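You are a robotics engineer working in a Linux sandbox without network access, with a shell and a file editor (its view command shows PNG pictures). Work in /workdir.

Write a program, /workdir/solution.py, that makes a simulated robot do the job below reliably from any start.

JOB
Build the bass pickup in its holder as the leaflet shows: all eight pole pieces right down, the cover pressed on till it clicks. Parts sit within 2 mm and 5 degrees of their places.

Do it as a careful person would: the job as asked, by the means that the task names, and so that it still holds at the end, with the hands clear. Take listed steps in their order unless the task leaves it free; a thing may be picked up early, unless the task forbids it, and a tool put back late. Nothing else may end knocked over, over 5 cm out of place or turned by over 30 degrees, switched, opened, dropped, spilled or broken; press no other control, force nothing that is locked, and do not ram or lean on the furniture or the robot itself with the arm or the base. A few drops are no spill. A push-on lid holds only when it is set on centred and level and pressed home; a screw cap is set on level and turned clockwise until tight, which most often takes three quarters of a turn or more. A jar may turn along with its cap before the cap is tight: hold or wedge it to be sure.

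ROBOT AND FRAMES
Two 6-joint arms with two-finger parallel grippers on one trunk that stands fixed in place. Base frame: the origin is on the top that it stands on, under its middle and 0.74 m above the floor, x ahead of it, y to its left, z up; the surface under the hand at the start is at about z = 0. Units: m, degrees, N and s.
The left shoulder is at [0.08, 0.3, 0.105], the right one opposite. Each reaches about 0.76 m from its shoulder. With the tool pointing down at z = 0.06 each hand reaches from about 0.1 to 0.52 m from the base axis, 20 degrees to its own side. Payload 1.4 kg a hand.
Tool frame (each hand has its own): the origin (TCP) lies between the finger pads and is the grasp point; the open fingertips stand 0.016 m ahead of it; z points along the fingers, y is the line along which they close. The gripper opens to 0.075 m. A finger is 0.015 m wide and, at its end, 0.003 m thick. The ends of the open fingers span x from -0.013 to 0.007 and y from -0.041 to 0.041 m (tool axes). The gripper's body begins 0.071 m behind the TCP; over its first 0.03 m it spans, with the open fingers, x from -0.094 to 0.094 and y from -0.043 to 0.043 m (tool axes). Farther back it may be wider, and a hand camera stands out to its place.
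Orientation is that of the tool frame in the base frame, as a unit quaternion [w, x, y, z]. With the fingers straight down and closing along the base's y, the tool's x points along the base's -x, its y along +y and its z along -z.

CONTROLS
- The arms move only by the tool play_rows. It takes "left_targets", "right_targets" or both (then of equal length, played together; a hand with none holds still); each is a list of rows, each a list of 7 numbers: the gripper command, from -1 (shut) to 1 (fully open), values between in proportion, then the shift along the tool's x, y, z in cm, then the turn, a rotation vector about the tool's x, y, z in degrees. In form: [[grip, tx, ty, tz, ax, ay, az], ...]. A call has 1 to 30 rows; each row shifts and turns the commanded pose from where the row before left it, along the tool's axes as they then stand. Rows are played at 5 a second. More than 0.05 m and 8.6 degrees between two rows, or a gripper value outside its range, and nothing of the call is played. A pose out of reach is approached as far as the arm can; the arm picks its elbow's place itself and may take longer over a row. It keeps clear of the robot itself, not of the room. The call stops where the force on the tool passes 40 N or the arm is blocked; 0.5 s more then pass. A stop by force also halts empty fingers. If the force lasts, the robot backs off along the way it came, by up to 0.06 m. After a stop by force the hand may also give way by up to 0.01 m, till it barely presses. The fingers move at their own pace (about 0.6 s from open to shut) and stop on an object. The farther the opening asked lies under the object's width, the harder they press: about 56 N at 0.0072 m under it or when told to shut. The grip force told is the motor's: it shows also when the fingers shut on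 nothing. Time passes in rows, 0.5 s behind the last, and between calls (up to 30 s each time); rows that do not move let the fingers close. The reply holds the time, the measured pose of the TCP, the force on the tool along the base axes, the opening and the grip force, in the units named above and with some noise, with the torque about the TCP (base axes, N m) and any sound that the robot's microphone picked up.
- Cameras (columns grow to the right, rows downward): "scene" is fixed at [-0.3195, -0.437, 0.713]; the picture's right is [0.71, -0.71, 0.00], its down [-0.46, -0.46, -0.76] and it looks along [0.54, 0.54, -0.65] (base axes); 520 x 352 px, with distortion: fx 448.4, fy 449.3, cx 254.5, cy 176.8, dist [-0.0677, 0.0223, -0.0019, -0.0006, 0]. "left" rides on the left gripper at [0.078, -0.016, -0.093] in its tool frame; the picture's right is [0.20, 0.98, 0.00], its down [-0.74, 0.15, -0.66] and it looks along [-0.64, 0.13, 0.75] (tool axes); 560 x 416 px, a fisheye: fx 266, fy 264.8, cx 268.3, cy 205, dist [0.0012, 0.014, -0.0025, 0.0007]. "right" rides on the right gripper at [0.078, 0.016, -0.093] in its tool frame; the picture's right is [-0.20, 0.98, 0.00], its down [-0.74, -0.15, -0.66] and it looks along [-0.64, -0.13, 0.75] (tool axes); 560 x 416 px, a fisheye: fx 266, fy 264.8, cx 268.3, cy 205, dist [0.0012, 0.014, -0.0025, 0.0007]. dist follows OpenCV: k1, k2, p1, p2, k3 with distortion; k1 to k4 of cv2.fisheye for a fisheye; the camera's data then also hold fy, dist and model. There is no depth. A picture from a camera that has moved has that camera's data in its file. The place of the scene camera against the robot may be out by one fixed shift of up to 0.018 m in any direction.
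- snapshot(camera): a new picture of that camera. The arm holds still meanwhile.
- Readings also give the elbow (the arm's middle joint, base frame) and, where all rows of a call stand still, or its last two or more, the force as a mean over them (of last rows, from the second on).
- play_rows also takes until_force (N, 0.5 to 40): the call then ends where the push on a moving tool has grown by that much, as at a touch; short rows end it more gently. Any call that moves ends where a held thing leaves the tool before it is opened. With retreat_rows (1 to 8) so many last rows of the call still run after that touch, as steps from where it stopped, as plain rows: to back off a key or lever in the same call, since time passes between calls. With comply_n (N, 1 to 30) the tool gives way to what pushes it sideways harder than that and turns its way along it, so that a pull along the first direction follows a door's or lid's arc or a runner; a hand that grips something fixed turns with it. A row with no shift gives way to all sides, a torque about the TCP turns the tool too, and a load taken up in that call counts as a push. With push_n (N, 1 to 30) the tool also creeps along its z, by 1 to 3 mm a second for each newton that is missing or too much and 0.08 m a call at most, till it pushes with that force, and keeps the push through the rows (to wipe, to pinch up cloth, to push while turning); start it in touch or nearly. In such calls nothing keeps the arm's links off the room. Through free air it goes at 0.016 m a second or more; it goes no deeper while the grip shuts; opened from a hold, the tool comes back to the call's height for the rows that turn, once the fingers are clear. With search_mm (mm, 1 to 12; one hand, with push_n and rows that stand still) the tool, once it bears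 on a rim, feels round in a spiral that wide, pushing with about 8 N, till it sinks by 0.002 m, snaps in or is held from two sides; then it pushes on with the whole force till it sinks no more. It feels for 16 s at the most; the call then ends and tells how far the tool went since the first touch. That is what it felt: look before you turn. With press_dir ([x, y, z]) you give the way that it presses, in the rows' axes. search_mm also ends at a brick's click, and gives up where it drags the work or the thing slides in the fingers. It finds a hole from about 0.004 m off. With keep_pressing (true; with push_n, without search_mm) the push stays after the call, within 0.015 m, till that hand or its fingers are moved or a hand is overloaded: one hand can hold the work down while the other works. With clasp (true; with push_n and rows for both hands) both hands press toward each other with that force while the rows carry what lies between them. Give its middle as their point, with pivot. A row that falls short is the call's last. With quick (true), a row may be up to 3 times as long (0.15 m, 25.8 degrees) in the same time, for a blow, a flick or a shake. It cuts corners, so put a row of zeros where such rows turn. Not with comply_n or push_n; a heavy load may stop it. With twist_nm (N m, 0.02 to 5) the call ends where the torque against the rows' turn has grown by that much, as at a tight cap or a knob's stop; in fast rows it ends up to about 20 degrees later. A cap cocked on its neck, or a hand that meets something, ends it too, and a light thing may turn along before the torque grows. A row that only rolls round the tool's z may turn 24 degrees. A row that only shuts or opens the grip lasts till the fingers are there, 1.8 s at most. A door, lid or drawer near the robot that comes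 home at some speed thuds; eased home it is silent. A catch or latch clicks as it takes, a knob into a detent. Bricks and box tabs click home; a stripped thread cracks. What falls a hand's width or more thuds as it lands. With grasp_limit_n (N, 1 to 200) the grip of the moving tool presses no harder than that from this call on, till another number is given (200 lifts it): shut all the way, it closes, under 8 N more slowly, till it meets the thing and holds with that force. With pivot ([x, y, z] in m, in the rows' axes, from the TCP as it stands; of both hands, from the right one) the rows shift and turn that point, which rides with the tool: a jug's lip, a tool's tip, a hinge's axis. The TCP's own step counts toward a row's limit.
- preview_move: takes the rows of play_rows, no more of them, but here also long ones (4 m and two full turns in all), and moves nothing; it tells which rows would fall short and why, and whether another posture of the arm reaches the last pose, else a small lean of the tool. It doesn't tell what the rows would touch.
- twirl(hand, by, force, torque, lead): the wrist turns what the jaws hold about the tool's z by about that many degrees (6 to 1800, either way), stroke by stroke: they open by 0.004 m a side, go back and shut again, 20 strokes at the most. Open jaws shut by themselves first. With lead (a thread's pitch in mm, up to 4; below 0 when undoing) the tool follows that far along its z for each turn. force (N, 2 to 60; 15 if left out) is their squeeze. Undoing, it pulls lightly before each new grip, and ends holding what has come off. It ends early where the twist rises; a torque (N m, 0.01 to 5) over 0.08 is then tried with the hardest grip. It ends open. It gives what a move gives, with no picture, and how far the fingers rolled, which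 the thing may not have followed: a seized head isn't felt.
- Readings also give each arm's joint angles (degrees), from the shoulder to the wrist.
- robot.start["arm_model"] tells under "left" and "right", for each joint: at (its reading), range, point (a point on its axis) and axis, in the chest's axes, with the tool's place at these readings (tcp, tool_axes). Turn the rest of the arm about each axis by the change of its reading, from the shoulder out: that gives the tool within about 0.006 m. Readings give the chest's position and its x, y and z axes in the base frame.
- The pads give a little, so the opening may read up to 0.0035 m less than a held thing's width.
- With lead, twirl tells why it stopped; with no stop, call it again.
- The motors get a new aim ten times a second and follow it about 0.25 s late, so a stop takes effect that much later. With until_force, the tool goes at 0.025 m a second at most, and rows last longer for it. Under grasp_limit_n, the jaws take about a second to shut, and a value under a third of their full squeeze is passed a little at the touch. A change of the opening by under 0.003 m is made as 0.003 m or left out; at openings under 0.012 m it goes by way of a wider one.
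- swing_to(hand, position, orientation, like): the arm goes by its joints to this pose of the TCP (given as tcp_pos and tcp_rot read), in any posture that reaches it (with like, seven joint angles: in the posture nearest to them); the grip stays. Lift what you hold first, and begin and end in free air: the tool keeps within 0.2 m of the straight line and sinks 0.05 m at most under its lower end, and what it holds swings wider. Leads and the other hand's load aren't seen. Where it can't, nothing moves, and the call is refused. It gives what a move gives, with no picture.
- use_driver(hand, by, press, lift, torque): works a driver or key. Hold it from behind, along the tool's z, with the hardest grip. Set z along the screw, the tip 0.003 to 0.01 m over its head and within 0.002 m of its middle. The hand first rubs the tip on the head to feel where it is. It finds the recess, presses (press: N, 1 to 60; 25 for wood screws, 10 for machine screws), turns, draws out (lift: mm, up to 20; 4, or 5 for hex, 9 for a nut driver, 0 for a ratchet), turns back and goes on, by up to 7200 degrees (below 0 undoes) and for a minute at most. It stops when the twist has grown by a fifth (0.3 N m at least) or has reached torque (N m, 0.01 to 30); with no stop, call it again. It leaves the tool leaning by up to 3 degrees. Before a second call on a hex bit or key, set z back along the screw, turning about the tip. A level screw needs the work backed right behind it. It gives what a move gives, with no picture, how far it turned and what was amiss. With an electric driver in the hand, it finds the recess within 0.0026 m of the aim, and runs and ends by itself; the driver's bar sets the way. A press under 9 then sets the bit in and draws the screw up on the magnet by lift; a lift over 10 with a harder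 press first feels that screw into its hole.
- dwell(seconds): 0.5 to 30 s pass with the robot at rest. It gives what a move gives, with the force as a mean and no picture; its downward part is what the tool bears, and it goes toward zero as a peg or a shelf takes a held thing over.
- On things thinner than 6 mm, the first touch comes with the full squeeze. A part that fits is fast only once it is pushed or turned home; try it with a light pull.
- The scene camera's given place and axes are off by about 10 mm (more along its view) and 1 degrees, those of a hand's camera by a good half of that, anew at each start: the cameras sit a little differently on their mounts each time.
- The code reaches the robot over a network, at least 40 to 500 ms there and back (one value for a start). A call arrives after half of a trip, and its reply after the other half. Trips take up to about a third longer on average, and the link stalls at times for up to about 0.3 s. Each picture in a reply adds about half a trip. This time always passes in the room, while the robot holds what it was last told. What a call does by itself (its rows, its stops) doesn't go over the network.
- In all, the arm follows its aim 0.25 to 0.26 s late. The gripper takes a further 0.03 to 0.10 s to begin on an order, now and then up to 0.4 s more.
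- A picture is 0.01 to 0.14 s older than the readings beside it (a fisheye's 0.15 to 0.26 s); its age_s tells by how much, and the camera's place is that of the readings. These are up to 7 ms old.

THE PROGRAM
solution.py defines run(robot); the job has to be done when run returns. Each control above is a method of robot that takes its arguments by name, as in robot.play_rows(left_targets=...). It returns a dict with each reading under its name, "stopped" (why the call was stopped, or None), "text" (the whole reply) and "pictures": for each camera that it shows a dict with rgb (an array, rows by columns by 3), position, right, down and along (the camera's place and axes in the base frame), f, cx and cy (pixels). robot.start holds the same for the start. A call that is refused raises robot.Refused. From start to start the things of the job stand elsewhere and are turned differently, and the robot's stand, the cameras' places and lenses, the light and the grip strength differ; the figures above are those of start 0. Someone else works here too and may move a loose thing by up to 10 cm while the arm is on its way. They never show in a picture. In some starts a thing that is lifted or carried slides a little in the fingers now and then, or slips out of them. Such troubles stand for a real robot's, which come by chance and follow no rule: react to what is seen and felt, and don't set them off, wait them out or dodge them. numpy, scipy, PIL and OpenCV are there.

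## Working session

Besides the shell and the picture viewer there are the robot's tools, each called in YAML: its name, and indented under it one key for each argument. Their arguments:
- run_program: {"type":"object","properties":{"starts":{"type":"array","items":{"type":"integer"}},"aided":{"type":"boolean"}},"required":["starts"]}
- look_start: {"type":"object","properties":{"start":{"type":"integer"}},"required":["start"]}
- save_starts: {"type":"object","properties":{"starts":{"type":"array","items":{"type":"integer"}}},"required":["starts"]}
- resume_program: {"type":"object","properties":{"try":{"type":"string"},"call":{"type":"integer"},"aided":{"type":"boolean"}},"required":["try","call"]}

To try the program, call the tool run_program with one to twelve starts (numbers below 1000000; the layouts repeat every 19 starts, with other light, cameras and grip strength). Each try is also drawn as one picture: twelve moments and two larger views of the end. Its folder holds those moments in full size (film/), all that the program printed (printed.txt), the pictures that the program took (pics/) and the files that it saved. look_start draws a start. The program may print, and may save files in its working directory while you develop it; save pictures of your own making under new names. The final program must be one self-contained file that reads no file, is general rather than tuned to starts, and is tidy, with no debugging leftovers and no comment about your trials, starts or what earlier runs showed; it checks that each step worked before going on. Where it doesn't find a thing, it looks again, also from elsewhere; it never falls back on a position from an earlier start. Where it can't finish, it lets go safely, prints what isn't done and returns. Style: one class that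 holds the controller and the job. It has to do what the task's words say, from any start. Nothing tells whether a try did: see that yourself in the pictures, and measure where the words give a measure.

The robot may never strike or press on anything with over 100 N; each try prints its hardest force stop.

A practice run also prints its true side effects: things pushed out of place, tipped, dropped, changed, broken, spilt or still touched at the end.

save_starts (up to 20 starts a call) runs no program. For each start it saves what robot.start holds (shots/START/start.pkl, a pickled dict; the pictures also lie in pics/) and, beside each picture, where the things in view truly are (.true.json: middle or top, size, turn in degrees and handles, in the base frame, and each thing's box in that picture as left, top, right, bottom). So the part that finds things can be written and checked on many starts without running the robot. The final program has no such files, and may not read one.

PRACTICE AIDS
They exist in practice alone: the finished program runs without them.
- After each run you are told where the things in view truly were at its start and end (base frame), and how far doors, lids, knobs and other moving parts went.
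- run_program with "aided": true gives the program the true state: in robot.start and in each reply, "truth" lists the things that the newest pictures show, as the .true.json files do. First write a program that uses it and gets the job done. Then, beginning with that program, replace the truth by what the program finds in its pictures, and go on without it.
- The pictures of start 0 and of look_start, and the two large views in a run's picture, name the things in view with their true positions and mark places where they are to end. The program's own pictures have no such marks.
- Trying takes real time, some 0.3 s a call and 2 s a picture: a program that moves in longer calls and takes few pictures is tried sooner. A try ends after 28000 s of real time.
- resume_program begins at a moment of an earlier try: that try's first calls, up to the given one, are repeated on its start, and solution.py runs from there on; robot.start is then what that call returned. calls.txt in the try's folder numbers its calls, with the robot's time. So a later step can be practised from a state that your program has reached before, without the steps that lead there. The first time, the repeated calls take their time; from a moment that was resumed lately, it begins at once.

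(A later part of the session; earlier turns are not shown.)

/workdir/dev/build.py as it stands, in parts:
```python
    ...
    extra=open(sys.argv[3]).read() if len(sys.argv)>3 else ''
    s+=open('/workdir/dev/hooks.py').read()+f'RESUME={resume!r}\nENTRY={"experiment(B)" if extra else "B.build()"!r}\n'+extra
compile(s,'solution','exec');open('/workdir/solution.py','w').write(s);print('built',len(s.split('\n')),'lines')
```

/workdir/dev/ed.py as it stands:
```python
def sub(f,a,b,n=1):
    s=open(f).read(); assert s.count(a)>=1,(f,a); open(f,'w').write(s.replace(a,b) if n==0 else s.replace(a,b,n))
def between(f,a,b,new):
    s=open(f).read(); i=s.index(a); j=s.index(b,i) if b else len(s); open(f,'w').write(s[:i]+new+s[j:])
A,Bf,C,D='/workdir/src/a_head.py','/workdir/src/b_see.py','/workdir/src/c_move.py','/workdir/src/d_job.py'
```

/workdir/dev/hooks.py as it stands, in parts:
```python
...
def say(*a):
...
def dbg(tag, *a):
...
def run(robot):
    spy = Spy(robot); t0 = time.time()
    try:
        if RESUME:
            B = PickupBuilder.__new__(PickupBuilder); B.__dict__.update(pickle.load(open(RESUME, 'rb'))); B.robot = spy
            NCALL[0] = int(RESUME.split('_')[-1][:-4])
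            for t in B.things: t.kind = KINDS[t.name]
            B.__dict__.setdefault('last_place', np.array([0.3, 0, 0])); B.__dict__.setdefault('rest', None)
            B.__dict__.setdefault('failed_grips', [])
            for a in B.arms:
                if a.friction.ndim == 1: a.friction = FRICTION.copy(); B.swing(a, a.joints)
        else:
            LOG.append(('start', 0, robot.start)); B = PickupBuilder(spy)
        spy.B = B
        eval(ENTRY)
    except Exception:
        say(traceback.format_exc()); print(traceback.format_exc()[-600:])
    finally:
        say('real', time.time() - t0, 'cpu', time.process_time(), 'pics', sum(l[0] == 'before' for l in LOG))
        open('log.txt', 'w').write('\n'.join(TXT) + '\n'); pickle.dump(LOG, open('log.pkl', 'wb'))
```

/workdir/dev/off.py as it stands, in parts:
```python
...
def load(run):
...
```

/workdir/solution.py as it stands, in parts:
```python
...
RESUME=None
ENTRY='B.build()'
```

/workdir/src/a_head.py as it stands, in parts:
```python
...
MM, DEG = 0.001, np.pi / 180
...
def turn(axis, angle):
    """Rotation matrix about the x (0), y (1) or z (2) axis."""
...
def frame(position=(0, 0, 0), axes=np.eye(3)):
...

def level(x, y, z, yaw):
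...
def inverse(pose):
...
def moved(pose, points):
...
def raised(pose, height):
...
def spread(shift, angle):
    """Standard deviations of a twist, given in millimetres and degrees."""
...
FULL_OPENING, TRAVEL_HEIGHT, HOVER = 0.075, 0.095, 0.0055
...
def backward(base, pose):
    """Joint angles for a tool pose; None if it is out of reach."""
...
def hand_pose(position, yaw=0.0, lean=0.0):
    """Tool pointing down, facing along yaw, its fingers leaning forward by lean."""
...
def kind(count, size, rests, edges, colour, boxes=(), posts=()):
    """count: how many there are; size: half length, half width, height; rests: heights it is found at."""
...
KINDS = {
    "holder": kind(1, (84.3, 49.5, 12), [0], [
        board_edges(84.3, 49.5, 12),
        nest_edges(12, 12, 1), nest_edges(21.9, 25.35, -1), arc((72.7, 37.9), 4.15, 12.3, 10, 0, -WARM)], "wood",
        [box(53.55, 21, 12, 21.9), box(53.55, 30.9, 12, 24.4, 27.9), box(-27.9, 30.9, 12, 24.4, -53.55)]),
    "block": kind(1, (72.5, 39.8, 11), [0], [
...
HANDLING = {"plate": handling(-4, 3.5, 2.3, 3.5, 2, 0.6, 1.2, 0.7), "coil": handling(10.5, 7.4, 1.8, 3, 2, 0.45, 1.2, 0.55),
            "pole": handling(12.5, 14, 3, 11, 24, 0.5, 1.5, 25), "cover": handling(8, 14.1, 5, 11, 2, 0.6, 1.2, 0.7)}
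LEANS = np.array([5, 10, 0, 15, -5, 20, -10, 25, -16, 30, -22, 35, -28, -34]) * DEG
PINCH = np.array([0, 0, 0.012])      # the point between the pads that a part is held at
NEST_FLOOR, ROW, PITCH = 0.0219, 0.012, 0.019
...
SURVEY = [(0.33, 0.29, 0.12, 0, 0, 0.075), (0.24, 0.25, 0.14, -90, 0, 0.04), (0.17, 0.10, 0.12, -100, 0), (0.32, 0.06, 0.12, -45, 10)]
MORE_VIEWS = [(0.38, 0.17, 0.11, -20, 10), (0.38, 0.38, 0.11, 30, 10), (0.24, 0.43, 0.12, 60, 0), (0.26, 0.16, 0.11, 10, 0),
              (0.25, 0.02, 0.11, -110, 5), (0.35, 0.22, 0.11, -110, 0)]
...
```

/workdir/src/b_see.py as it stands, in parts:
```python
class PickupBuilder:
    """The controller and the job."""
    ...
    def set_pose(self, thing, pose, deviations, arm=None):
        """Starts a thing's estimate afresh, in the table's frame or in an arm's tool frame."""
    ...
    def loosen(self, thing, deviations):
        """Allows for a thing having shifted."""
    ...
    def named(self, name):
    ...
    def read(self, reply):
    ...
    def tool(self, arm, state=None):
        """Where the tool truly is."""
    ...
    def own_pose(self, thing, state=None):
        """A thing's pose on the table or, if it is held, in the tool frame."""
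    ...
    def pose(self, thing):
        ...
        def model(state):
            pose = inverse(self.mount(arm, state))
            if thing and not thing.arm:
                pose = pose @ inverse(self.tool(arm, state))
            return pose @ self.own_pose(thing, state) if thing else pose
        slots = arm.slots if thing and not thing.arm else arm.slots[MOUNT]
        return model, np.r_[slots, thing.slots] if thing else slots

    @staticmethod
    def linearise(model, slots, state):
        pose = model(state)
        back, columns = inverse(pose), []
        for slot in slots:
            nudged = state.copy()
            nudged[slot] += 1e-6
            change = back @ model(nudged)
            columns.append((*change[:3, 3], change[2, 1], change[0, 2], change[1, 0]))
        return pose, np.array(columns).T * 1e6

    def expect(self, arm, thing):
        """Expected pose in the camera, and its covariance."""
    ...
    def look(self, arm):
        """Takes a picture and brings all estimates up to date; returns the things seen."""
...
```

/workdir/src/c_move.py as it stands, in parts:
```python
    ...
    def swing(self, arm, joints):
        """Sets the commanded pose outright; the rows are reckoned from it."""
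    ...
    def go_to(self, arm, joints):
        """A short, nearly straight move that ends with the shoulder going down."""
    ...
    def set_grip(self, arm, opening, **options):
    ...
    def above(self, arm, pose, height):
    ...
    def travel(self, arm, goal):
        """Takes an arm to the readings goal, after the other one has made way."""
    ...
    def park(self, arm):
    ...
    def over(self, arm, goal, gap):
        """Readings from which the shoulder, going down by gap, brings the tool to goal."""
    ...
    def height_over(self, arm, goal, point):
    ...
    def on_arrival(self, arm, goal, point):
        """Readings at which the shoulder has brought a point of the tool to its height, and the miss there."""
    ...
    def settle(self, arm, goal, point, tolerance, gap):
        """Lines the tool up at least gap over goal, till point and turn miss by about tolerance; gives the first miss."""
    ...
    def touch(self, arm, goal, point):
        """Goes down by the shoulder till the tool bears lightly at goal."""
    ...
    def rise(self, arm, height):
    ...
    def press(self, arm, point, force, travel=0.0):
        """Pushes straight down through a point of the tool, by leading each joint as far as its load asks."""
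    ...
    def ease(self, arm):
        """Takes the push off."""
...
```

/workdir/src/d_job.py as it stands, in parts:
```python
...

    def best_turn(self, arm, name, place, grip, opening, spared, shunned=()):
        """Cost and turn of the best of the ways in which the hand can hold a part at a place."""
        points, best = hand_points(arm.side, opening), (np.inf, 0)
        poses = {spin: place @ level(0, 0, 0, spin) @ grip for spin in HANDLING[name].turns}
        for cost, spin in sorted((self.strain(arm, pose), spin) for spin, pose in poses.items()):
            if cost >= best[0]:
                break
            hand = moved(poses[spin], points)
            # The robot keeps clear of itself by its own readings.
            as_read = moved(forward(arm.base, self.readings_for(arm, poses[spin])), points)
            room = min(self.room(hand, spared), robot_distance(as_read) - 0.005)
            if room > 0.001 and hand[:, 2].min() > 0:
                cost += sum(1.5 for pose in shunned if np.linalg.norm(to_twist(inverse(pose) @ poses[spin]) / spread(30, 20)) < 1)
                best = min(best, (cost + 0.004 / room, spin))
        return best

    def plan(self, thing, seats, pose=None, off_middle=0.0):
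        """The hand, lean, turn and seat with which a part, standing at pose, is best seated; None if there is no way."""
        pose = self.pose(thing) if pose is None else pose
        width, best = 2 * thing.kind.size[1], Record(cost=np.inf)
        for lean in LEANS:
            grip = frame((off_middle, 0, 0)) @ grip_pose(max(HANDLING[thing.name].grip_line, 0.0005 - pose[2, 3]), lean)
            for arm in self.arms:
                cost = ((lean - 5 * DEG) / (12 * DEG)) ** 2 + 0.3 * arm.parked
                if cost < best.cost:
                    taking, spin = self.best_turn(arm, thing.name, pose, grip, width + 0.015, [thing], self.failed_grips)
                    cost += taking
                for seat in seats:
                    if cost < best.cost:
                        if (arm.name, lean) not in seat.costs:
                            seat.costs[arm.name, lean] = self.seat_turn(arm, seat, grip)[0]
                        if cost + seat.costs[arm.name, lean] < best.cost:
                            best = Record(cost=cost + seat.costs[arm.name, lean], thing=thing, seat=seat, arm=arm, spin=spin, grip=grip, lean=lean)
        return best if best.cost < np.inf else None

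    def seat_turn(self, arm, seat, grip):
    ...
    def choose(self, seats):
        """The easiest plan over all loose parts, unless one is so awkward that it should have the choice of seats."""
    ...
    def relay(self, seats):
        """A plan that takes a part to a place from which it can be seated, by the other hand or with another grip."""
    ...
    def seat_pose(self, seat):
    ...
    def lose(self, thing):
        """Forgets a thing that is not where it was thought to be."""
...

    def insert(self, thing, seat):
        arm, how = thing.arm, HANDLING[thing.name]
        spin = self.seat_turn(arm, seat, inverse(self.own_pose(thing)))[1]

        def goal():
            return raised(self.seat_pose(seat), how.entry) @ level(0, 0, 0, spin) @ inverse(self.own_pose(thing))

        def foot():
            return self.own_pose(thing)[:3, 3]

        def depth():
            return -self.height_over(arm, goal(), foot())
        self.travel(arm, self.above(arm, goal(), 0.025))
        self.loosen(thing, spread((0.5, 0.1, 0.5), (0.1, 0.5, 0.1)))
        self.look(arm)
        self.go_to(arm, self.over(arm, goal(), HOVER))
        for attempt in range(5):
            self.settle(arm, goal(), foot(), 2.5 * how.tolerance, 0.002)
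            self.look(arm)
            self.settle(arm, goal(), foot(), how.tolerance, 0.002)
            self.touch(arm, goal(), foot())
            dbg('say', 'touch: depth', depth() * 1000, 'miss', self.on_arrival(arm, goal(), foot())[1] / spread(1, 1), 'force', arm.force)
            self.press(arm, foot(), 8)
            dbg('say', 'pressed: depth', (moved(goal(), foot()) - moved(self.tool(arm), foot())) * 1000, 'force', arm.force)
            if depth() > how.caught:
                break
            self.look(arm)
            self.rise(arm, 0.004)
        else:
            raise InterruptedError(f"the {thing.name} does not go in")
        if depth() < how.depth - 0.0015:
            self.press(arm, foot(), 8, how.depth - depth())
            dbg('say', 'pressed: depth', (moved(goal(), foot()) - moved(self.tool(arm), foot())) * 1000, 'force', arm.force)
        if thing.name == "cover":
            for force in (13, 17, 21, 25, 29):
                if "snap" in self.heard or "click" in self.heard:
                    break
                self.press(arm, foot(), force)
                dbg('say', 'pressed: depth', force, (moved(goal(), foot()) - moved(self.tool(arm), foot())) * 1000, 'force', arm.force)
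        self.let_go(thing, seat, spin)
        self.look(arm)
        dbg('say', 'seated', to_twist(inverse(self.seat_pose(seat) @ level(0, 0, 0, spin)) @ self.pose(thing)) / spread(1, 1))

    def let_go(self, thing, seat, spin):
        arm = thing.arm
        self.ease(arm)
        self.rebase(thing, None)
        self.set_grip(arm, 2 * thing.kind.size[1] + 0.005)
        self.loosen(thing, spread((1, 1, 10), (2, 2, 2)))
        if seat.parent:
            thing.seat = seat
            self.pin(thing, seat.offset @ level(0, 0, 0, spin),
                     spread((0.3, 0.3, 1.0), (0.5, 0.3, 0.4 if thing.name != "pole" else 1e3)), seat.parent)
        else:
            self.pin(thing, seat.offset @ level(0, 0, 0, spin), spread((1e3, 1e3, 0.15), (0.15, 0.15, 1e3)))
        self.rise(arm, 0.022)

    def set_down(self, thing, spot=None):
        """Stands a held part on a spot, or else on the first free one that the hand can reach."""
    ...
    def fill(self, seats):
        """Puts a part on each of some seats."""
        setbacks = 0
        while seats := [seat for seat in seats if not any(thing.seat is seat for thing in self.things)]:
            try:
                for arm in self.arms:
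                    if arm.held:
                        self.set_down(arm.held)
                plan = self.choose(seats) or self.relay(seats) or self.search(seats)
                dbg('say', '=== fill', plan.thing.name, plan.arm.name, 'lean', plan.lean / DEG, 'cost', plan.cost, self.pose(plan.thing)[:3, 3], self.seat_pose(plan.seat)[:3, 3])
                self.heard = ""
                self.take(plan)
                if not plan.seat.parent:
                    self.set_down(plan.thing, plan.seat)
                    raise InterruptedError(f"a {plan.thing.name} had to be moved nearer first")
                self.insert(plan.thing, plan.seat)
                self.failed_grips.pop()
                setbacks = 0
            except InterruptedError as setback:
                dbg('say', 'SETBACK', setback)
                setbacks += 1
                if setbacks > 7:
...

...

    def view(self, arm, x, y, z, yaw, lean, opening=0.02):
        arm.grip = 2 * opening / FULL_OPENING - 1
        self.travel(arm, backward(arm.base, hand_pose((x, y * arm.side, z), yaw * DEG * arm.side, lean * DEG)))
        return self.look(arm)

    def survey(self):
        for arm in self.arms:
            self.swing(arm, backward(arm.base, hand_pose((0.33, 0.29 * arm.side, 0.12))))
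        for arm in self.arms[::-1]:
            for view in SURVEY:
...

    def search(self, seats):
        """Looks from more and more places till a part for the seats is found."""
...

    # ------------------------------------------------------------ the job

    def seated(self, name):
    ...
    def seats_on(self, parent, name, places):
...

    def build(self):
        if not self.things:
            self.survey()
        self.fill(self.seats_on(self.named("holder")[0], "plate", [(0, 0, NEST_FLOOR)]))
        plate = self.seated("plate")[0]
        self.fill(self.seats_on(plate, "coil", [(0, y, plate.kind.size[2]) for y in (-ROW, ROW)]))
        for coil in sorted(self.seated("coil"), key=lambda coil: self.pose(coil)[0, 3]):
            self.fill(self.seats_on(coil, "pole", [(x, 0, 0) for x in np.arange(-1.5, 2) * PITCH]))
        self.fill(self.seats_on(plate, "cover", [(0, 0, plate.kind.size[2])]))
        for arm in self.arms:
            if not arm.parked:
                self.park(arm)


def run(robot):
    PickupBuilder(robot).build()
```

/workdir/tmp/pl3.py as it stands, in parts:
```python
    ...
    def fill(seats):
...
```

```bash
cd /workdir; cat > tmp/e1.py <<'E'
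exec(open('/workdir/dev/ed.py').read())
sub(A,'''LEANS = np.array(''','''AIM_OFFSETS = 2.2 * np.array([(0, 0, 0), (0, 0, 0), (1, 0, 0), (-1, 0, 0), (0, 1, 0), (0, -1, 0)])      # in misses that will do
SEATING_PUSH, CLICK_PUSHES = 8, (13, 17, 21, 25, 29, 32)
LEANS = np.array(''')
between(D,'    def insert(self, thing, seat):','    def let_go(','''    def insert(self, thing, seat):
        """Leads a held part into its seat; where it bears on a rim instead, aims a little to each side in turn."""
        arm, how, aim = thing.arm, HANDLING[thing.name], np.eye(4)
        spin = self.seat_turn(arm, seat, inverse(self.own_pose(thing)))[1]

        def goal():
            return raised(self.seat_pose(seat), how.entry) @ level(0, 0, 0, spin) @ aim @ inverse(self.own_pose(thing))

        def foot():
            return self.own_pose(thing)[:3, 3]

        def depth():
            return -self.height_over(arm, goal(), foot())
        self.travel(arm, self.above(arm, goal(), 0.025))
        self.loosen(thing, spread((0.5, 0.1, 0.5), (0.1, 0.5, 0.1)))
        self.look(arm)
        self.go_to(arm, self.over(arm, goal(), HOVER))
        for offset in AIM_OFFSETS:
            aim[:3, 3] = offset * how.tolerance[0]
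            self.settle(arm, goal(), foot(), 2.5 * how.tolerance, 0.002)
            self.look(arm)
            self.settle(arm, goal(), foot(), how.tolerance, 0.002)
            self.touch(arm, goal(), foot())
            dbg('say', 'touch: depth', depth() * 1000, 'miss', self.on_arrival(arm, goal(), foot())[1] / spread(1, 1), 'force', arm.force)
            self.press(arm, foot(), SEATING_PUSH)
            dbg('say', 'pressed: depth', (moved(goal(), foot()) - moved(self.tool(arm), foot())) * 1000, 'force', arm.force)
            if depth() > how.caught:
                break
            self.rise(arm, 0.005 + depth())
            self.loosen(thing, spread((0.7, 0.1, 0.7), (0.1, 2, 0.1)))
        else:
            raise InterruptedError(f"the {thing.name} does not go in")
        if depth() < how.depth - 0.0015:
            self.press(arm, foot(), SEATING_PUSH, how.depth - depth())
            dbg('say', 'pressed: depth', (moved(goal(), foot()) - moved(self.tool(arm), foot())) * 1000, 'force', arm.force)
        if thing.name == "cover" and depth() > how.depth - 0.0015:
            self.press_till_click(arm, foot())
        self.let_go(thing, seat, spin)

    def clicked(self):
        return "snap" in self.heard or "click" in self.heard

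    def press_till_click(self, arm, point):
        for force in CLICK_PUSHES:
            if not self.clicked():
                self.press(arm, point, force)
                dbg('say', 'pressed:', force, moved(self.tool(arm), point) * 1000, 'force', arm.force)

    def tamp(self, thing):
        """Presses on the middle of a seated part with the shut fingertips; gives how far it stands proud."""
        top, options = raised(self.seat_pose(thing.seat), thing.kind.size[2]), []
        for lean in LEANS:
            tip = np.array([0.005 if lean > 0 else -0.002, 0, 0.016])
            grip = hand_pose((0, 0, 0.002 * abs(np.sin(lean))), 0, lean) @ frame(-tip)
            for arm in self.arms:
                cost, spin = self.best_turn(arm, "pole", raised(top, 0.002), grip, 0, [thing])
                options.append(Record(cost=cost + self.lean_cost(arm, lean), arm=arm, tip=tip, grip=level(0, 0, 0, spin) @ grip))
        best = min(options, key=lambda option: option.cost)
        arm, tip = best.arm, best.tip
        if best.cost == np.inf:
            raise RuntimeError(f"the {thing.name} cannot be pressed down")

        def goal():
            return raised(self.seat_pose(thing.seat), thing.kind.size[2]) @ best.grip
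        if arm.parked or self.height_over(arm, goal(), tip) < 0.01:
            self.travel(arm, self.above(arm, goal(), 0.04))
        self.set_grip(arm, 0, grasp_limit_n=40)
        self.travel(arm, self.above(arm, goal(), 0.03))
        self.look(arm)
        self.go_to(arm, self.over(arm, goal(), 0.012))
        self.settle(arm, goal(), tip, spread(1.2, (3, 3, 20)), 0)
        self.touch(arm, goal(), tip)
        self.press(arm, tip, SEATING_PUSH)
        dbg('say', 'tamp', arm.name, (moved(self.tool(arm), tip) - moved(goal(), tip)) * 1000, 'force', arm.force)
        if thing.name == "cover":
            self.press_till_click(arm, tip)
            self.press(arm, tip, SEATING_PUSH)
        proud = self.height_over(arm, goal(), tip)
        self.ease(arm)
        self.rise(arm, 0.022)
        return proud

    def check_seat(self, arm, thing):
        """Makes sure that a part is right down: by sight or, failing that, by touch; the cover by its click."""
        seen = id(thing) in self.look(arm).fits
        proud = self.pose(thing)[2, 3] - self.seat_pose(thing.seat)[2, 3]
        dbg('say', 'seated', seen, (self.pose(thing) - self.seat_pose(thing.seat))[:3, 3] * 1000)
        if self.clicked() if thing.name == "cover" else seen and abs(proud) < 0.0013:
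            return
        proud = self.tamp(thing)
        dbg('say', 'proud', proud * 1000)
        if self.clicked() if thing.name == "cover" else abs(proud) < 0.002:
            return
        if proud < -0.002:
            self.lose(thing)
        else:
            self.set_pose(thing, raised(self.pose(thing), proud), spread(1.5, 2))
            thing.seat = None
        raise InterruptedError(f"the {thing.name} is not right down in its seat")

''')
sub(D,'''                cost = ((lean - 5 * DEG) / (12 * DEG)) ** 2 + 0.3 * arm.parked
''','''                cost = self.lean_cost(arm, lean)
''')
sub(D,'''    def best_turn(self''','''    @staticmethod
    def lean_cost(arm, lean):
        return ((lean - 5 * DEG) / (12 * DEG)) ** 2 + 0.3 * arm.parked

    def best_turn(self''')
sub(D,'''                self.insert(plan.thing, plan.seat)
''','''                self.insert(plan.thing, plan.seat)
                self.check_seat(plan.arm, plan.thing)
''')
sub(D,'''plan = self.choose(seats) or self.relay(seats) or self.search(seats)''','''plan = self.search(seats[0].name, lambda: self.choose(seats) or self.relay(seats))''')
between(D,'    def view(self','    def survey(','''    def view(self, arm, x, y, z, yaw, lean, opening=0.02):
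        arm.grip = 2 * opening / FULL_OPENING - 1
        try:
            self.travel(arm, backward(arm.base, hand_pose((x, y * arm.side, z), yaw * DEG * arm.side, lean * DEG)))
        except InterruptedError as setback:
            print(f"Looking from where the hand has got to: {setback}.")
        self.look(arm)

''')
between(D,'    def search(self','    # ------------------------------------------------------------ the job','''    def search(self, name, find):
        """Looks from more and more places till find gives something, first near the place where a thing was lost."""
        views = [(arm, view) for arm in self.arms for view in SURVEY + MORE_VIEWS]
        views.sort(key=lambda pair: np.linalg.norm(self.last_place[:2] - np.multiply(pair[1][:2], (1, pair[0].side))))
        views = views[:3] + sorted(views[3:], key=lambda pair: pair[0] is not views[2][0])
        while not (found := find()):
            if not views:
                raise RuntimeError(f"no {name} was found within reach")
            arm, view = views.pop(0)
            self.view(arm, *view)
        return found

''')
between(D,'    def build(self):',None,'''    def build(self):
        if not self.things:  #D
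            self.survey()  #D
        holder = self.search("holder", lambda: self.named("holder"))[0]
        self.fill(self.seats_on(holder, "plate", [(0, 0, NEST_FLOOR)]))
        plate = self.seated("plate")[0]
        self.fill(self.seats_on(plate, "coil", [(0, y, plate.kind.size[2]) for y in (-ROW, ROW)]))
        for coil in sorted(self.seated("coil"), key=lambda coil: self.pose(coil)[0, 3]):
            self.fill(self.seats_on(coil, "pole", [(x, 0, 0) for x in np.arange(-1.5, 2) * PITCH]))
        self.fill(self.seats_on(plate, "cover", [(0, 0, plate.kind.size[2])]))

    def withdraw(self, arm):
        """Puts down what a hand still holds and takes the hand clear."""
        if arm.held:
            self.set_down(arm.held)
        if not arm.parked:
            self.park(arm)

    def work(self):
        troubles = RuntimeError, InterruptedError, self.robot.Refused
        try:
            self.build()
            print("Done: all parts are seated and the cover has clicked.")
        except troubles as trouble:
            dbg('say', 'GIVE UP', trouble)
            left = {name: KINDS[name].count - len(self.seated(name)) for name in HANDLING}
            print(f"Giving up: {trouble}. Not done:", *[f"{count} x {name}," for name, count in left.items() if count], "the cover's click.")
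        for arm in self.arms * 2:
            try:
                self.withdraw(arm)
            except troubles as trouble:
                print(f"The {arm.name} hand is not clear yet: {trouble}.")


def run(robot):
    PickupBuilder(robot).work()
''')
sub('/workdir/dev/hooks.py','''        if RESUME:
''','''        resumed = RESUME and robot.start.get('time_s', 1) > 0.5
        if resumed:
''')
sub('/workdir/dev/hooks.py','eval(ENTRY)','eval(ENTRY if resumed or not RESUME else "B.work()")')
sub('/workdir/dev/build.py','"B.build()"','"B.work()"')
E
python3 tmp/e1.py
cat > tmp/x1.py <<'E'
def experiment(B):
    arm=B.arms[0];B.swing(arm,arm.joints)
    c=B.seated('cover')[0];B.heard=''
    B.check_seat(arm,c);B.look(arm)
    for p in B.seated('pole')[:2]: say('pole proud',B.tamp(p)*1000)
    B.park(arm)
E
python3 dev/build.py dev 020_start5/cp_369.pkl tmp/x1.py; tail -3 runs/020_start5/calls.txt | cut -c1-200
```

```text
built 1696 lines
369 855.9 s snapshot
370 863.5 s play_rows
371 865.4 s play_rows
```

```bash
cd /workdir; sed -i 's/if arm.parked or self.height_over(arm, goal(), tip) < 0.01:/if self.height_over(arm, goal(), tip) < 0.008:/' src/d_job.py; python3 dev/build.py dev 020_start5/cp_369.pkl tmp/x1.py; python3 - <<'E'
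import pickle
s=pickle.load(open('/workdir/shots/3/start.pkl','rb'));print(s['time_s'])
E
```

```text
built 1696 lines
0.0
```

run_program:
  starts: [19,20,25,26,27,28,29,30,31,32,33,34]
  aided: true

```text
start 19: the program ran to its end; ended at 483 s after 249 calls; force stops 0; side effects: none; picture: runs/021_start19/film.png
truly, at the start (base frame, m): pickup baseplate middle [0.235, 0.295, 0.023], turned -91.0 degrees; pickup coil middle [0.364, 0.169, 0.007], turned 85.0 degrees; pickup coil middle [0.108, 0.126, 0.007], turned -102.0 degrees; pole piece middle [0.193, -0.04, 0.011], turned 88.0 degrees; pole piece middle [0.168, -0.002, 0.011], turned -46.0 degrees; pole piece middle [0.207, -0.166, 0.015], turned -88.0 degrees; pole piece middle [0.097, -0.164, 0.011], turned 66.0 degrees; pole piece middle [0.372, 0.062, 0.011], turned 72.0 degrees; pole piece middle [0.25, -0.128, 0.015], turned -88.0 degrees; pole piece middle [0.355, -0.028, 0.011], turned 70.0 degrees; pole piece middle [0.253, -0.2, 0.015], turned -88.0 degrees; pickup cover middle [0.361, -0.147, 0.009], turned -93.0 degrees; plate rest middle [0.235, 0.295, 0.009], turned -91.0 degrees; pole block middle [0.229, -0.147, 0.006], turned -88.0 degrees; leaflet middle [0.515, -0.021, 0.133], turned -88.0 degrees
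truly, at the end (base frame, m): pickup baseplate middle [0.262, 0.075, 0.027], turned -90.0 degrees; pickup coil middle [0.273, 0.074, 0.032], turned 90.0 degrees; pickup coil middle [0.249, 0.074, 0.032], turned -90.0 degrees; pole piece middle [0.249, 0.065, 0.036], turned 146.0 degrees; pole piece middle [0.249, 0.103, 0.036], turned 11.0 degrees; pole piece middle [0.273, 0.103, 0.036], turned -40.0 degrees; pole piece middle [0.274, 0.046, 0.036], turned 124.0 degrees; pole piece middle [0.249, 0.084, 0.036], turned 69.0 degrees; pole piece middle [0.273, 0.065, 0.036], turned -34.0 degrees; pole piece middle [0.249, 0.046, 0.036], turned 75.0 degrees; pole piece middle [0.273, 0.084, 0.036], turned -28.0 degrees; pickup cover middle [0.262, 0.075, 0.034], turned -89.0 degrees; plate rest middle [0.235, 0.295, 0.009], turned -91.0 degrees; pole block middle [0.231, -0.143, 0.006], turned -87.0 degrees
Done: all parts are seated and the cover has clicked.

start 20: the program ran to its end; ended at 571 s after 271 calls; force stops 0; side effects: none; picture: runs/021_start20/film.png
truly, at the start (base frame, m): pickup baseplate middle [0.191, 0.207, 0.023], turned -102.0 degrees; pickup coil middle [0.397, 0.042, 0.007], turned -100.0 degrees; pickup coil middle [0.392, 0.258, 0.007], turned -175.0 degrees; pole piece middle [0.22, 0.082, 0.011], turned -113.0 degrees; pole piece middle [0.067, -0.026, 0.011], turned 3.0 degrees; pole piece middle [0.245, -0.145, 0.015], turned -79.0 degrees; pole piece middle [0.387, -0.259, 0.011], turned 53.0 degrees; pole piece middle [0.274, -0.065, 0.015], turned -79.0 degrees; pole piece middle [0.281, -0.101, 0.015], turned -79.0 degrees; pole piece middle [0.288, -0.136, 0.015], turned -79.0 degrees; pole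 piece middle [0.275, -0.252, 0.011], turned -150.0 degrees; pickup cover middle [0.415, -0.157, 0.009], turned -92.0 degrees; leaflet middle [0.605, 0.152, 0.133], turned -92.0 degrees; pole block middle [0.263, -0.123, 0.006], turned -79.0 degrees; plate rest middle [0.191, 0.207, 0.009], turned -102.0 degrees
truly, at the end (base frame, m): pickup baseplate middle [0.312, 0.075, 0.027], turned -90.0 degrees; pickup coil middle [0.323, 0.075, 0.032], turned -90.0 degrees; pickup coil middle [0.3, 0.075, 0.032], turned 90.0 degrees; pole piece middle [0.299, 0.065, 0.036], turned -55.0 degrees; pole piece middle [0.299, 0.103, 0.036], turned -12.0 degrees; pole piece middle [0.323, 0.046, 0.036], turned -125.0 degrees; pole piece middle [0.299, 0.084, 0.036], turned 132.0 degrees; pole piece middle [0.323, 0.103, 0.036], turned -15.0 degrees; pole piece middle [0.324, 0.085, 0.036], turned -20.0 degrees; pole piece middle [0.323, 0.065, 0.036], turned -15.0 degrees; pole piece middle [0.299, 0.046, 0.036], turned -77.0 degrees; pickup cover middle [0.312, 0.075, 0.034], turned -90.0 degrees; plate rest middle [0.191, 0.207, 0.009], turned -102.0 degrees; pole block middle [0.266, -0.122, 0.006], turned -79.0 degrees; leaflet middle [0.605, 0.152, 0.133], turned -92.0 degrees
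Going on after a setback: the cover is gone.
Done: all parts are seated and the cover has clicked.

start 25: the program ran to its end; ended at 520 s after 255 calls; force stops 0; side effects: none; picture: runs/021_start25/film.png
truly, at the start (base frame, m): pickup baseplate middle [0.198, 0.212, 0.023], turned -82.0 degrees; pickup coil middle [0.152, 0.052, 0.007], turned 23.0 degrees; pickup coil middle [0.401, 0.152, 0.007], turned 3.0 degrees; pole piece middle [0.269, -0.222, 0.015], turned -94.0 degrees; pole piece middle [0.329, -0.319, 0.011], turned 96.0 degrees; pole piece middle [0.317, -0.153, 0.015], turned -94.0 degrees; pole piece middle [0.44, -0.044, 0.011], turned -12.0 degrees; pole piece middle [0.326, -0.102, 0.011], turned 60.0 degrees; pole piece middle [0.31, -0.261, 0.015], turned -94.0 degrees; pickup cover middle [0.42, -0.142, 0.009], turned -93.0 degrees; pole block middle [0.292, -0.205, 0.006], turned -94.0 degrees; plate rest middle [0.198, 0.212, 0.009], turned -82.0 degrees; leaflet middle [0.605, 0.027, 0.133], turned -85.0 degrees
truly, at the end (base frame, m): pickup baseplate middle [0.312, 0.025, 0.027], turned -90.0 degrees; pickup coil middle [0.324, 0.024, 0.032], turned 90.0 degrees; pickup coil middle [0.299, 0.024, 0.032], turned -90.0 degrees; pole piece middle [0.299, -0.004, 0.036], turned -35.0 degrees; pole piece middle [0.299, 0.053, 0.036], turned -160.0 degrees; pole piece middle [0.323, 0.053, 0.036], turned 49.0 degrees; pickup cover middle [0.312, 0.025, 0.034], turned -90.0 degrees; plate rest middle [0.198, 0.212, 0.009], turned -82.0 degrees; pole block middle [0.296, -0.205, 0.006], turned -93.0 degrees
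Done: all parts are seated and the cover has clicked.

start 26: the program ran to its end; ended at 714 s after 354 calls; force stops 0; side effects: none; picture: runs/021_start26/film.png
truly, at the start (base frame, m): pickup baseplate middle [0.265, 0.252, 0.023], turned -103.0 degrees; pickup coil middle [0.196, 0.029, 0.007], turned 106.0 degrees; pickup coil middle [0.396, 0.247, 0.007], turned 62.0 degrees; pole piece middle [0.196, -0.076, 0.011], turned -117.0 degrees; pole piece middle [0.114, -0.03, 0.011], turned -5.0 degrees; pole piece middle [0.115, -0.125, 0.011], turned -146.0 degrees; pole piece middle [0.229, -0.1, 0.011], turned 85.0 degrees; pole piece middle [0.319, -0.126, 0.015], turned -90.0 degrees; pole piece middle [0.357, -0.101, 0.011], turned 5.0 degrees; pole piece middle [0.319, -0.198, 0.015], turned -90.0 degrees; pole piece middle [0.386, -0.307, 0.011], turned -80.0 degrees; pickup cover middle [0.409, -0.133, 0.009], turned -97.0 degrees; plate rest middle [0.265, 0.252, 0.009], turned -103.0 degrees; pole block middle [0.297, -0.18, 0.006], turned -90.0 degrees; leaflet middle [0.603, 0.069, 0.133], turned -83.0 degrees
truly, at the end (base frame, m): pickup baseplate middle [0.312, 0.025, 0.027], turned 90.0 degrees; pickup coil middle [0.299, 0.024, 0.032], turned 90.0 degrees; pickup coil middle [0.324, 0.024, 0.032], turned -90.0 degrees; pole piece middle [0.299, 0.015, 0.036], turned -117.0 degrees; pole piece middle [0.299, 0.053, 0.036], turned 84.0 degrees; pole piece middle [0.299, 0.034, 0.036], turned 83.0 degrees; pole piece middle [0.324, 0.053, 0.036], turned -45.0 degrees; pole piece middle [0.324, 0.034, 0.036], turned -25.0 degrees; pole piece middle [0.324, 0.015, 0.036], turned -33.0 degrees; pole piece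 middle [0.299, -0.004, 0.036], turned -68.0 degrees; pickup cover middle [0.312, 0.025, 0.034], turned -90.0 degrees; plate rest middle [0.265, 0.252, 0.009], turned -103.0 degrees; pole block middle [0.299, -0.179, 0.006], turned -90.0 degrees
Going on after a setback: the plate does not go in.
Going on after a setback: the cover is gone.
Done: all parts are seated and the cover has clicked.

start 27: the program ran to its end; ended at 583 s after 250 calls; force stops 0; side effects: none; picture: runs/021_start27/film.png
truly, at the start (base frame, m): pickup baseplate middle [0.399, 0.248, 0.023], turned -65.0 degrees; pickup coil middle [0.217, 0.107, 0.007], turned 28.0 degrees; pickup coil middle [0.267, 0.224, 0.007], turned -171.0 degrees; pole piece middle [0.163, 0.048, 0.011], turned -149.0 degrees; pole piece middle [0.203, -0.024, 0.011], turned -28.0 degrees; pole piece middle [0.206, -0.183, 0.011], turned -14.0 degrees; pole piece middle [0.317, -0.235, 0.011], turned 135.0 degrees; pole piece middle [0.319, -0.076, 0.015], turned -90.0 degrees; pole piece middle [0.241, -0.038, 0.011], turned 170.0 degrees; pole piece middle [0.319, -0.148, 0.015], turned -90.0 degrees; pole piece middle [0.319, -0.184, 0.015], turned -90.0 degrees; pickup cover middle [0.415, -0.167, 0.009], turned -90.0 degrees; plate rest middle [0.399, 0.248, 0.009], turned -65.0 degrees; pole block middle [0.297, -0.13, 0.006], turned -90.0 degrees; leaflet middle [0.589, -0.015, 0.133], turned -96.0 degrees
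truly, at the end (base frame, m): pickup baseplate middle [0.312, 0.075, 0.027], turned -90.0 degrees; pickup coil middle [0.323, 0.074, 0.032], turned -90.0 degrees; pickup coil middle [0.299, 0.074, 0.032], turned 90.0 degrees; pole piece middle [0.299, 0.103, 0.036], turned -90.0 degrees; pole piece middle [0.299, 0.065, 0.036], turned 17.0 degrees; pole piece middle [0.323, 0.046, 0.036], turned -31.0 degrees; pole piece middle [0.299, 0.046, 0.036], turned 180.0 degrees; pole piece middle [0.323, 0.103, 0.036], turned -31.0 degrees; pole piece middle [0.299, 0.084, 0.036], turned 155.0 degrees; pole piece middle [0.323, 0.084, 0.036], turned -34.0 degrees; pickup cover middle [0.312, 0.075, 0.034], turned -90.0 degrees; plate rest middle [0.399, 0.248, 0.009], turned -65.0 degrees; pole block middle [0.299, -0.13, 0.006], turned -89.0 degrees
Done: all parts are seated and the cover has clicked.

start 28: the program ran to its end; ended at 547 s after 245 calls; force stops 0; side effects: none; picture: runs/021_start28/film.png
truly, at the start (base frame, m): pickup baseplate middle [0.276, 0.207, 0.023], turned -68.0 degrees; pickup coil middle [0.381, 0.234, 0.007], turned -44.0 degrees; pickup coil middle [0.206, 0.066, 0.007], turned 48.0 degrees; pole piece middle [0.199, 0.002, 0.011], turned -29.0 degrees; pole piece middle [0.277, -0.239, 0.015], turned -91.0 degrees; pole piece middle [0.213, -0.082, 0.011], turned 1.0 degrees; pole piece middle [0.322, -0.203, 0.015], turned -91.0 degrees; pole piece middle [0.321, -0.239, 0.015], turned -91.0 degrees; pole piece middle [0.321, -0.275, 0.015], turned -91.0 degrees; pickup cover middle [0.428, -0.07, 0.009], turned -96.0 degrees; pole block middle [0.3, -0.221, 0.006], turned -91.0 degrees; plate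 rest middle [0.276, 0.207, 0.009], turned -68.0 degrees; leaflet middle [0.58, 0.076, 0.133], turned -90.0 degrees
truly, at the end (base frame, m): pickup baseplate middle [0.312, 0.025, 0.027], turned -90.0 degrees; pickup coil middle [0.3, 0.025, 0.032], turned -90.0 degrees; pickup coil middle [0.323, 0.025, 0.032], turned 90.0 degrees; pole piece middle [0.299, 0.053, 0.036], turned -15.0 degrees; pole piece middle [0.3, 0.015, 0.036], turned 132.0 degrees; pole piece middle [0.3, -0.004, 0.036], turned 139.0 degrees; pole piece middle [0.3, 0.034, 0.036], turned -43.0 degrees; pole piece middle [0.323, 0.053, 0.036], turned -12.0 degrees; pole piece middle [0.323, 0.015, 0.036], turned -16.0 degrees; pole piece middle [0.323, 0.034, 0.036], turned -93.0 degrees; pickup cover middle [0.312, 0.025, 0.034], turned -90.0 degrees; pole block middle [0.306, -0.22, 0.006], turned -89.0 degrees; plate rest middle [0.276, 0.207, 0.009], turned -68.0 degrees
Done: all parts are seated and the cover has clicked.

start 29: the program ran to its end; ended at 559 s after 280 calls; force stops 0; side effects: none; picture: runs/021_start29/film.png
truly, at the start (base frame, m): pickup baseplate middle [0.267, 0.195, 0.023], turned -84.0 degrees; pickup coil middle [0.343, 0.135, 0.007], turned -73.0 degrees; pickup coil middle [0.209, 0.003, 0.007], turned 53.0 degrees; pole piece middle [0.203, -0.201, 0.011], turned -172.0 degrees; pole piece middle [0.234, -0.134, 0.011], turned -168.0 degrees; pole piece middle [0.275, -0.248, 0.015], turned -90.0 degrees; pole piece middle [0.216, -0.281, 0.011], turned 10.0 degrees; pole piece middle [0.319, -0.176, 0.015], turned -90.0 degrees; pole piece middle [0.231, -0.25, 0.011], turned 155.0 degrees; pole piece middle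 [0.356, -0.219, 0.011], turned 113.0 degrees; pole piece middle [0.319, -0.284, 0.015], turned -90.0 degrees; pickup cover middle [0.405, -0.229, 0.009], turned -90.0 degrees; pole block middle [0.297, -0.23, 0.006], turned -90.0 degrees; plate rest middle [0.267, 0.195, 0.009], turned -84.0 degrees; leaflet middle [0.553, -0.164, 0.133], turned -91.0 degrees
truly, at the end (base frame, m): pickup baseplate middle [0.312, -0.025, 0.027], turned -90.0 degrees; pickup coil middle [0.323, -0.026, 0.032], turned -90.0 degrees; pickup coil middle [0.299, -0.026, 0.032], turned 90.0 degrees; pole piece middle [0.299, -0.016, 0.036], turned -168.0 degrees; pole piece middle [0.299, -0.054, 0.036], turned 145.0 degrees; pole piece middle [0.323, -0.054, 0.036], turned 35.0 degrees; pole piece middle [0.323, 0.003, 0.036], turned -34.0 degrees; pole piece middle [0.299, 0.003, 0.036], turned -113.0 degrees; pole piece middle [0.299, -0.035, 0.036], turned -168.0 degrees; pole piece middle [0.323, -0.035, 0.036], turned -12.0 degrees; pickup cover middle [0.312, -0.025, 0.034], turned -90.0 degrees; pole block middle [0.301, -0.23, 0.006], turned -89.0 degrees; leaflet middle [0.553, -0.164, 0.133], turned -91.0 degrees
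Done: all parts are seated and the cover has clicked.

start 30: the program ran to its end; ended at 539 s after 274 calls; force stops 0; side effects: none; picture: runs/021_start30/film.png
truly, at the start (base frame, m): pickup baseplate middle [0.268, 0.247, 0.023], turned -67.0 degrees; pickup coil middle [0.359, 0.21, 0.007], turned 104.0 degrees; pickup coil middle [0.432, 0.284, 0.007], turned -86.0 degrees; pole piece middle [0.319, -0.076, 0.015], turned -90.0 degrees; pole piece middle [0.368, -0.065, 0.011], turned 145.0 degrees; pole piece middle [0.319, -0.148, 0.015], turned -90.0 degrees; pole piece middle [0.316, -0.299, 0.011], turned -75.0 degrees; pickup cover middle [0.402, -0.167, 0.009], turned -93.0 degrees; plate rest middle [0.268, 0.247, 0.009], turned -67.0 degrees; pole block middle [0.297, -0.13, 0.006], turned -90.0 degrees; leaflet middle [0.606, 0.053, 0.133], turned -85.0 degrees
truly, at the end (base frame, m): pickup baseplate middle [0.312, 0.075, 0.027], turned -90.0 degrees; pickup coil middle [0.299, 0.074, 0.032], turned 90.0 degrees; pickup coil middle [0.324, 0.074, 0.032], turned -90.0 degrees; pole piece middle [0.299, 0.103, 0.036], turned 4.0 degrees; pole piece middle [0.299, 0.084, 0.036], turned 117.0 degrees; pole piece middle [0.299, 0.065, 0.036], turned 149.0 degrees; pole piece middle [0.324, 0.065, 0.036], turned -73.0 degrees; pole piece middle [0.324, 0.103, 0.036], turned -31.0 degrees; pole piece middle [0.324, 0.046, 0.036], turned 112.0 degrees; pole piece middle [0.323, 0.084, 0.036], turned -32.0 degrees; pole piece middle [0.299, 0.046, 0.036], turned -2.0 degrees; pickup cover middle [0.312, 0.075, 0.034], turned -90.0 degrees; plate rest middle [0.268, 0.247, 0.009], turned -67.0 degrees; pole block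 middle [0.298, -0.131, 0.006], turned -90.0 degrees
Going on after a setback: the plate is gone.
Done: all parts are seated and the cover has clicked.

start 31: the program ran to its end; ended at 600 s after 265 calls; force stops 0; side effects: none; picture: runs/021_start31/film.png
truly, at the start (base frame, m): pickup baseplate middle [0.265, 0.239, 0.023], turned -68.0 degrees; pickup coil middle [0.387, 0.205, 0.007], turned -66.0 degrees; pickup coil middle [0.17, 0.153, 0.007], turned -84.0 degrees; pole piece middle [0.168, 0.038, 0.011], turned 39.0 degrees; pole piece middle [0.274, -0.113, 0.015], turned -91.0 degrees; pole piece middle [0.08, -0.068, 0.011], turned 129.0 degrees; pole piece middle [0.231, -0.26, 0.011], turned 27.0 degrees; pole piece middle [0.319, -0.078, 0.015], turned -91.0 degrees; pole piece middle [0.318, -0.114, 0.015], turned -91.0 degrees; pole piece middle [0.317, -0.15, 0.015], turned -91.0 degrees; pole piece middle [0.316, -0.186, 0.015], turned -91.0 degrees; pickup cover middle [0.43, -0.131, 0.009], turned -76.0 degrees; plate rest middle [0.265, 0.239, 0.009], turned -68.0 degrees; leaflet middle [0.566, 0.157, 0.133], turned -88.0 degrees; pole block middle [0.296, -0.132, 0.006], turned -91.0 degrees
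truly, at the end (base frame, m): pickup baseplate middle [0.312, 0.075, 0.027], turned -90.0 degrees; pickup coil middle [0.324, 0.075, 0.032], turned -90.0 degrees; pickup coil middle [0.3, 0.075, 0.032], turned -90.0 degrees; pole piece middle [0.3, 0.103, 0.036], turned 116.0 degrees; pole piece middle [0.299, 0.084, 0.036], turned -61.0 degrees; pole piece middle [0.3, 0.065, 0.036], turned -123.0 degrees; pole piece middle [0.3, 0.046, 0.036], turned 113.0 degrees; pole piece middle [0.324, 0.103, 0.036], turned -31.0 degrees; pole piece middle [0.324, 0.084, 0.036], turned -58.0 degrees; pole piece middle [0.324, 0.065, 0.036], turned -33.0 degrees; pole piece middle [0.324, 0.046, 0.036], turned -106.0 degrees; pickup cover middle [0.312, 0.075, 0.034], turned -90.0 degrees; plate rest middle [0.265, 0.239, 0.009], turned -68.0 degrees; pole block middle [0.298, -0.129, 0.006], turned -91.0 degrees; leaflet middle [0.566, 0.157, 0.133], turned -88.0 degrees
Done: all parts are seated and the cover has clicked.

start 32: the program ran to its end; ended at 602 s after 272 calls; force stops 0; side effects: none; picture: runs/021_start32/film.png
truly, at the start (base frame, m): pickup baseplate middle [0.358, 0.236, 0.023], turned -118.0 degrees; pickup coil middle [0.422, 0.103, 0.007], turned -178.0 degrees; pickup coil middle [0.15, 0.153, 0.007], turned -90.0 degrees; pole piece middle [0.101, -0.005, 0.011], turned 145.0 degrees; pole piece middle [0.275, -0.162, 0.015], turned -90.0 degrees; pole piece middle [0.168, -0.193, 0.011], turned -52.0 degrees; pole piece middle [0.221, -0.225, 0.011], turned -1.0 degrees; pole piece middle [0.319, -0.126, 0.015], turned -90.0 degrees; pole piece middle [0.319, -0.162, 0.015], turned -90.0 degrees; pole piece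 middle [0.368, -0.081, 0.011], turned 30.0 degrees; pole piece middle [0.243, -0.27, 0.011], turned 26.0 degrees; pickup cover middle [0.436, -0.162, 0.009], turned -86.0 degrees; plate rest middle [0.358, 0.236, 0.009], turned -118.0 degrees; pole block middle [0.297, -0.18, 0.006], turned -90.0 degrees; leaflet middle [0.596, 0.042, 0.133], turned -85.0 degrees
truly, at the end (base frame, m): pickup baseplate middle [0.312, 0.025, 0.027], turned 90.0 degrees; pickup coil middle [0.324, 0.024, 0.032], turned 90.0 degrees; pickup coil middle [0.299, 0.024, 0.032], turned -90.0 degrees; pole piece middle [0.299, 0.053, 0.036], turned -125.0 degrees; pole piece middle [0.324, 0.034, 0.036], turned -123.0 degrees; pole piece middle [0.299, 0.034, 0.036], turned 25.0 degrees; pole piece middle [0.299, -0.004, 0.036], turned -1.0 degrees; pole piece middle [0.324, 0.053, 0.036], turned -32.0 degrees; pole piece middle [0.324, 0.015, 0.036], turned -33.0 degrees; pole piece middle [0.324, -0.004, 0.036], turned -32.0 degrees; pole piece middle [0.299, 0.015, 0.036], turned 52.0 degrees; pickup cover middle [0.312, 0.025, 0.034], turned -90.0 degrees; plate rest middle [0.358, 0.236, 0.009], turned -118.0 degrees; pole block middle [0.301, -0.179, 0.006], turned -91.0 degrees
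Done: all parts are seated and the cover has clicked.

start 33: the program ran to its end; ended at 699 s after 340 calls; force stops 0; side effects: none; picture: runs/021_start33/film.png
truly, at the start (base frame, m): pickup baseplate middle [0.242, 0.353, 0.023], turned -70.0 degrees; pickup coil middle [0.401, 0.23, 0.007], turned -17.0 degrees; pickup coil middle [0.181, 0.194, 0.007], turned -163.0 degrees; pole piece middle [0.225, 0.132, 0.011], turned 167.0 degrees; pole piece middle [0.085, 0.047, 0.011], turned 170.0 degrees; pole piece middle [0.254, -0.099, 0.015], turned -96.0 degrees; pole piece middle [0.306, -0.032, 0.015], turned -96.0 degrees; pole piece middle [0.302, -0.068, 0.015], turned -96.0 degrees; pole piece middle [0.323, -0.103, 0.011], turned 23.0 degrees; pole piece middle [0.294, -0.139, 0.015], turned -96.0 degrees; pickup cover middle [0.464, -0.073, 0.009], turned -128.0 degrees; leaflet middle [0.591, 0.232, 0.133], turned -88.0 degrees; plate rest middle [0.242, 0.353, 0.009], turned -70.0 degrees; pole block middle [0.278, -0.083, 0.006], turned -96.0 degrees
truly, at the end (base frame, m): pickup baseplate middle [0.312, 0.125, 0.027], turned 90.0 degrees; pickup coil middle [0.323, 0.124, 0.032], turned -90.0 degrees; pickup coil middle [0.299, 0.124, 0.032], turned 90.0 degrees; pole piece middle [0.299, 0.153, 0.036], turned -147.0 degrees; pole piece middle [0.299, 0.115, 0.036], turned -129.0 degrees; pole piece middle [0.323, 0.153, 0.036], turned -36.0 degrees; pole piece middle [0.323, 0.096, 0.036], turned 109.0 degrees; pole piece middle [0.299, 0.134, 0.036], turned -95.0 degrees; pole piece middle [0.299, 0.096, 0.036], turned -30.0 degrees; pole piece middle [0.323, 0.134, 0.036], turned -172.0 degrees;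 pole piece middle [0.323, 0.115, 0.036], turned -34.0 degrees; pickup cover middle [0.312, 0.125, 0.034], turned -90.0 degrees; plate rest middle [0.242, 0.354, 0.009], turned -70.0 degrees; pole block middle [0.279, -0.085, 0.006], turned -96.0 degrees; leaflet middle [0.591, 0.232, 0.133], turned -88.0 degrees
Going on after a setback: the plate does not go in.
Going on after a setback: the fingers did not get round the pole.
Done: all parts are seated and the cover has clicked.

start 34: the program ran to its end; ended at 480 s after 252 calls; force stops 0; side effects: none; picture: runs/021_start34/film.png
truly, at the start (base frame, m): pickup baseplate middle [0.198, 0.173, 0.023], turned -125.0 degrees; pickup coil middle [0.41, -0.073, 0.007], turned 41.0 degrees; pickup coil middle [0.423, 0.055, 0.007], turned 102.0 degrees; pole piece middle [0.158, -0.169, 0.011], turned 49.0 degrees; pole piece middle [0.224, -0.248, 0.011], turned 64.0 degrees; pole piece middle [0.319, -0.126, 0.015], turned -90.0 degrees; pole piece middle [0.319, -0.162, 0.015], turned -90.0 degrees; pole piece middle [0.319, -0.198, 0.015], turned -90.0 degrees; pole piece middle [0.319, -0.234, 0.015], turned -90.0 degrees; pickup cover middle [0.396, -0.224, 0.009], turned -91.0 degrees; pole block middle [0.297, -0.18, 0.006], turned -90.0 degrees; plate rest middle [0.198, 0.173, 0.009], turned -125.0 degrees; leaflet middle [0.624, -0.035, 0.133], turned -93.0 degrees
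truly, at the end (base frame, m): pickup baseplate middle [0.312, 0.025, 0.027], turned -90.0 degrees; pickup coil middle [0.324, 0.024, 0.032], turned 90.0 degrees; pickup coil middle [0.299, 0.024, 0.032], turned 90.0 degrees; pole piece middle [0.299, -0.004, 0.036], turned -13.0 degrees; pole piece middle [0.299, 0.053, 0.036], turned 94.0 degrees; pole piece middle [0.299, 0.034, 0.036], turned 123.0 degrees; pole piece middle [0.324, 0.053, 0.036], turned -31.0 degrees; pole piece middle [0.324, 0.015, 0.036], turned -29.0 degrees; pole piece middle [0.324, 0.034, 0.036], turned -102.0 degrees; pole piece middle [0.324, -0.004, 0.036], turned -109.0 degrees; pickup cover middle [0.312, 0.025, 0.034], turned -90.0 degrees; plate rest middle [0.198, 0.173, 0.009], turned -125.0 degrees; pole block middle [0.301, -0.177, 0.006], turned -89.0 degrees
Done: all parts are seated and the cover has clicked.
```

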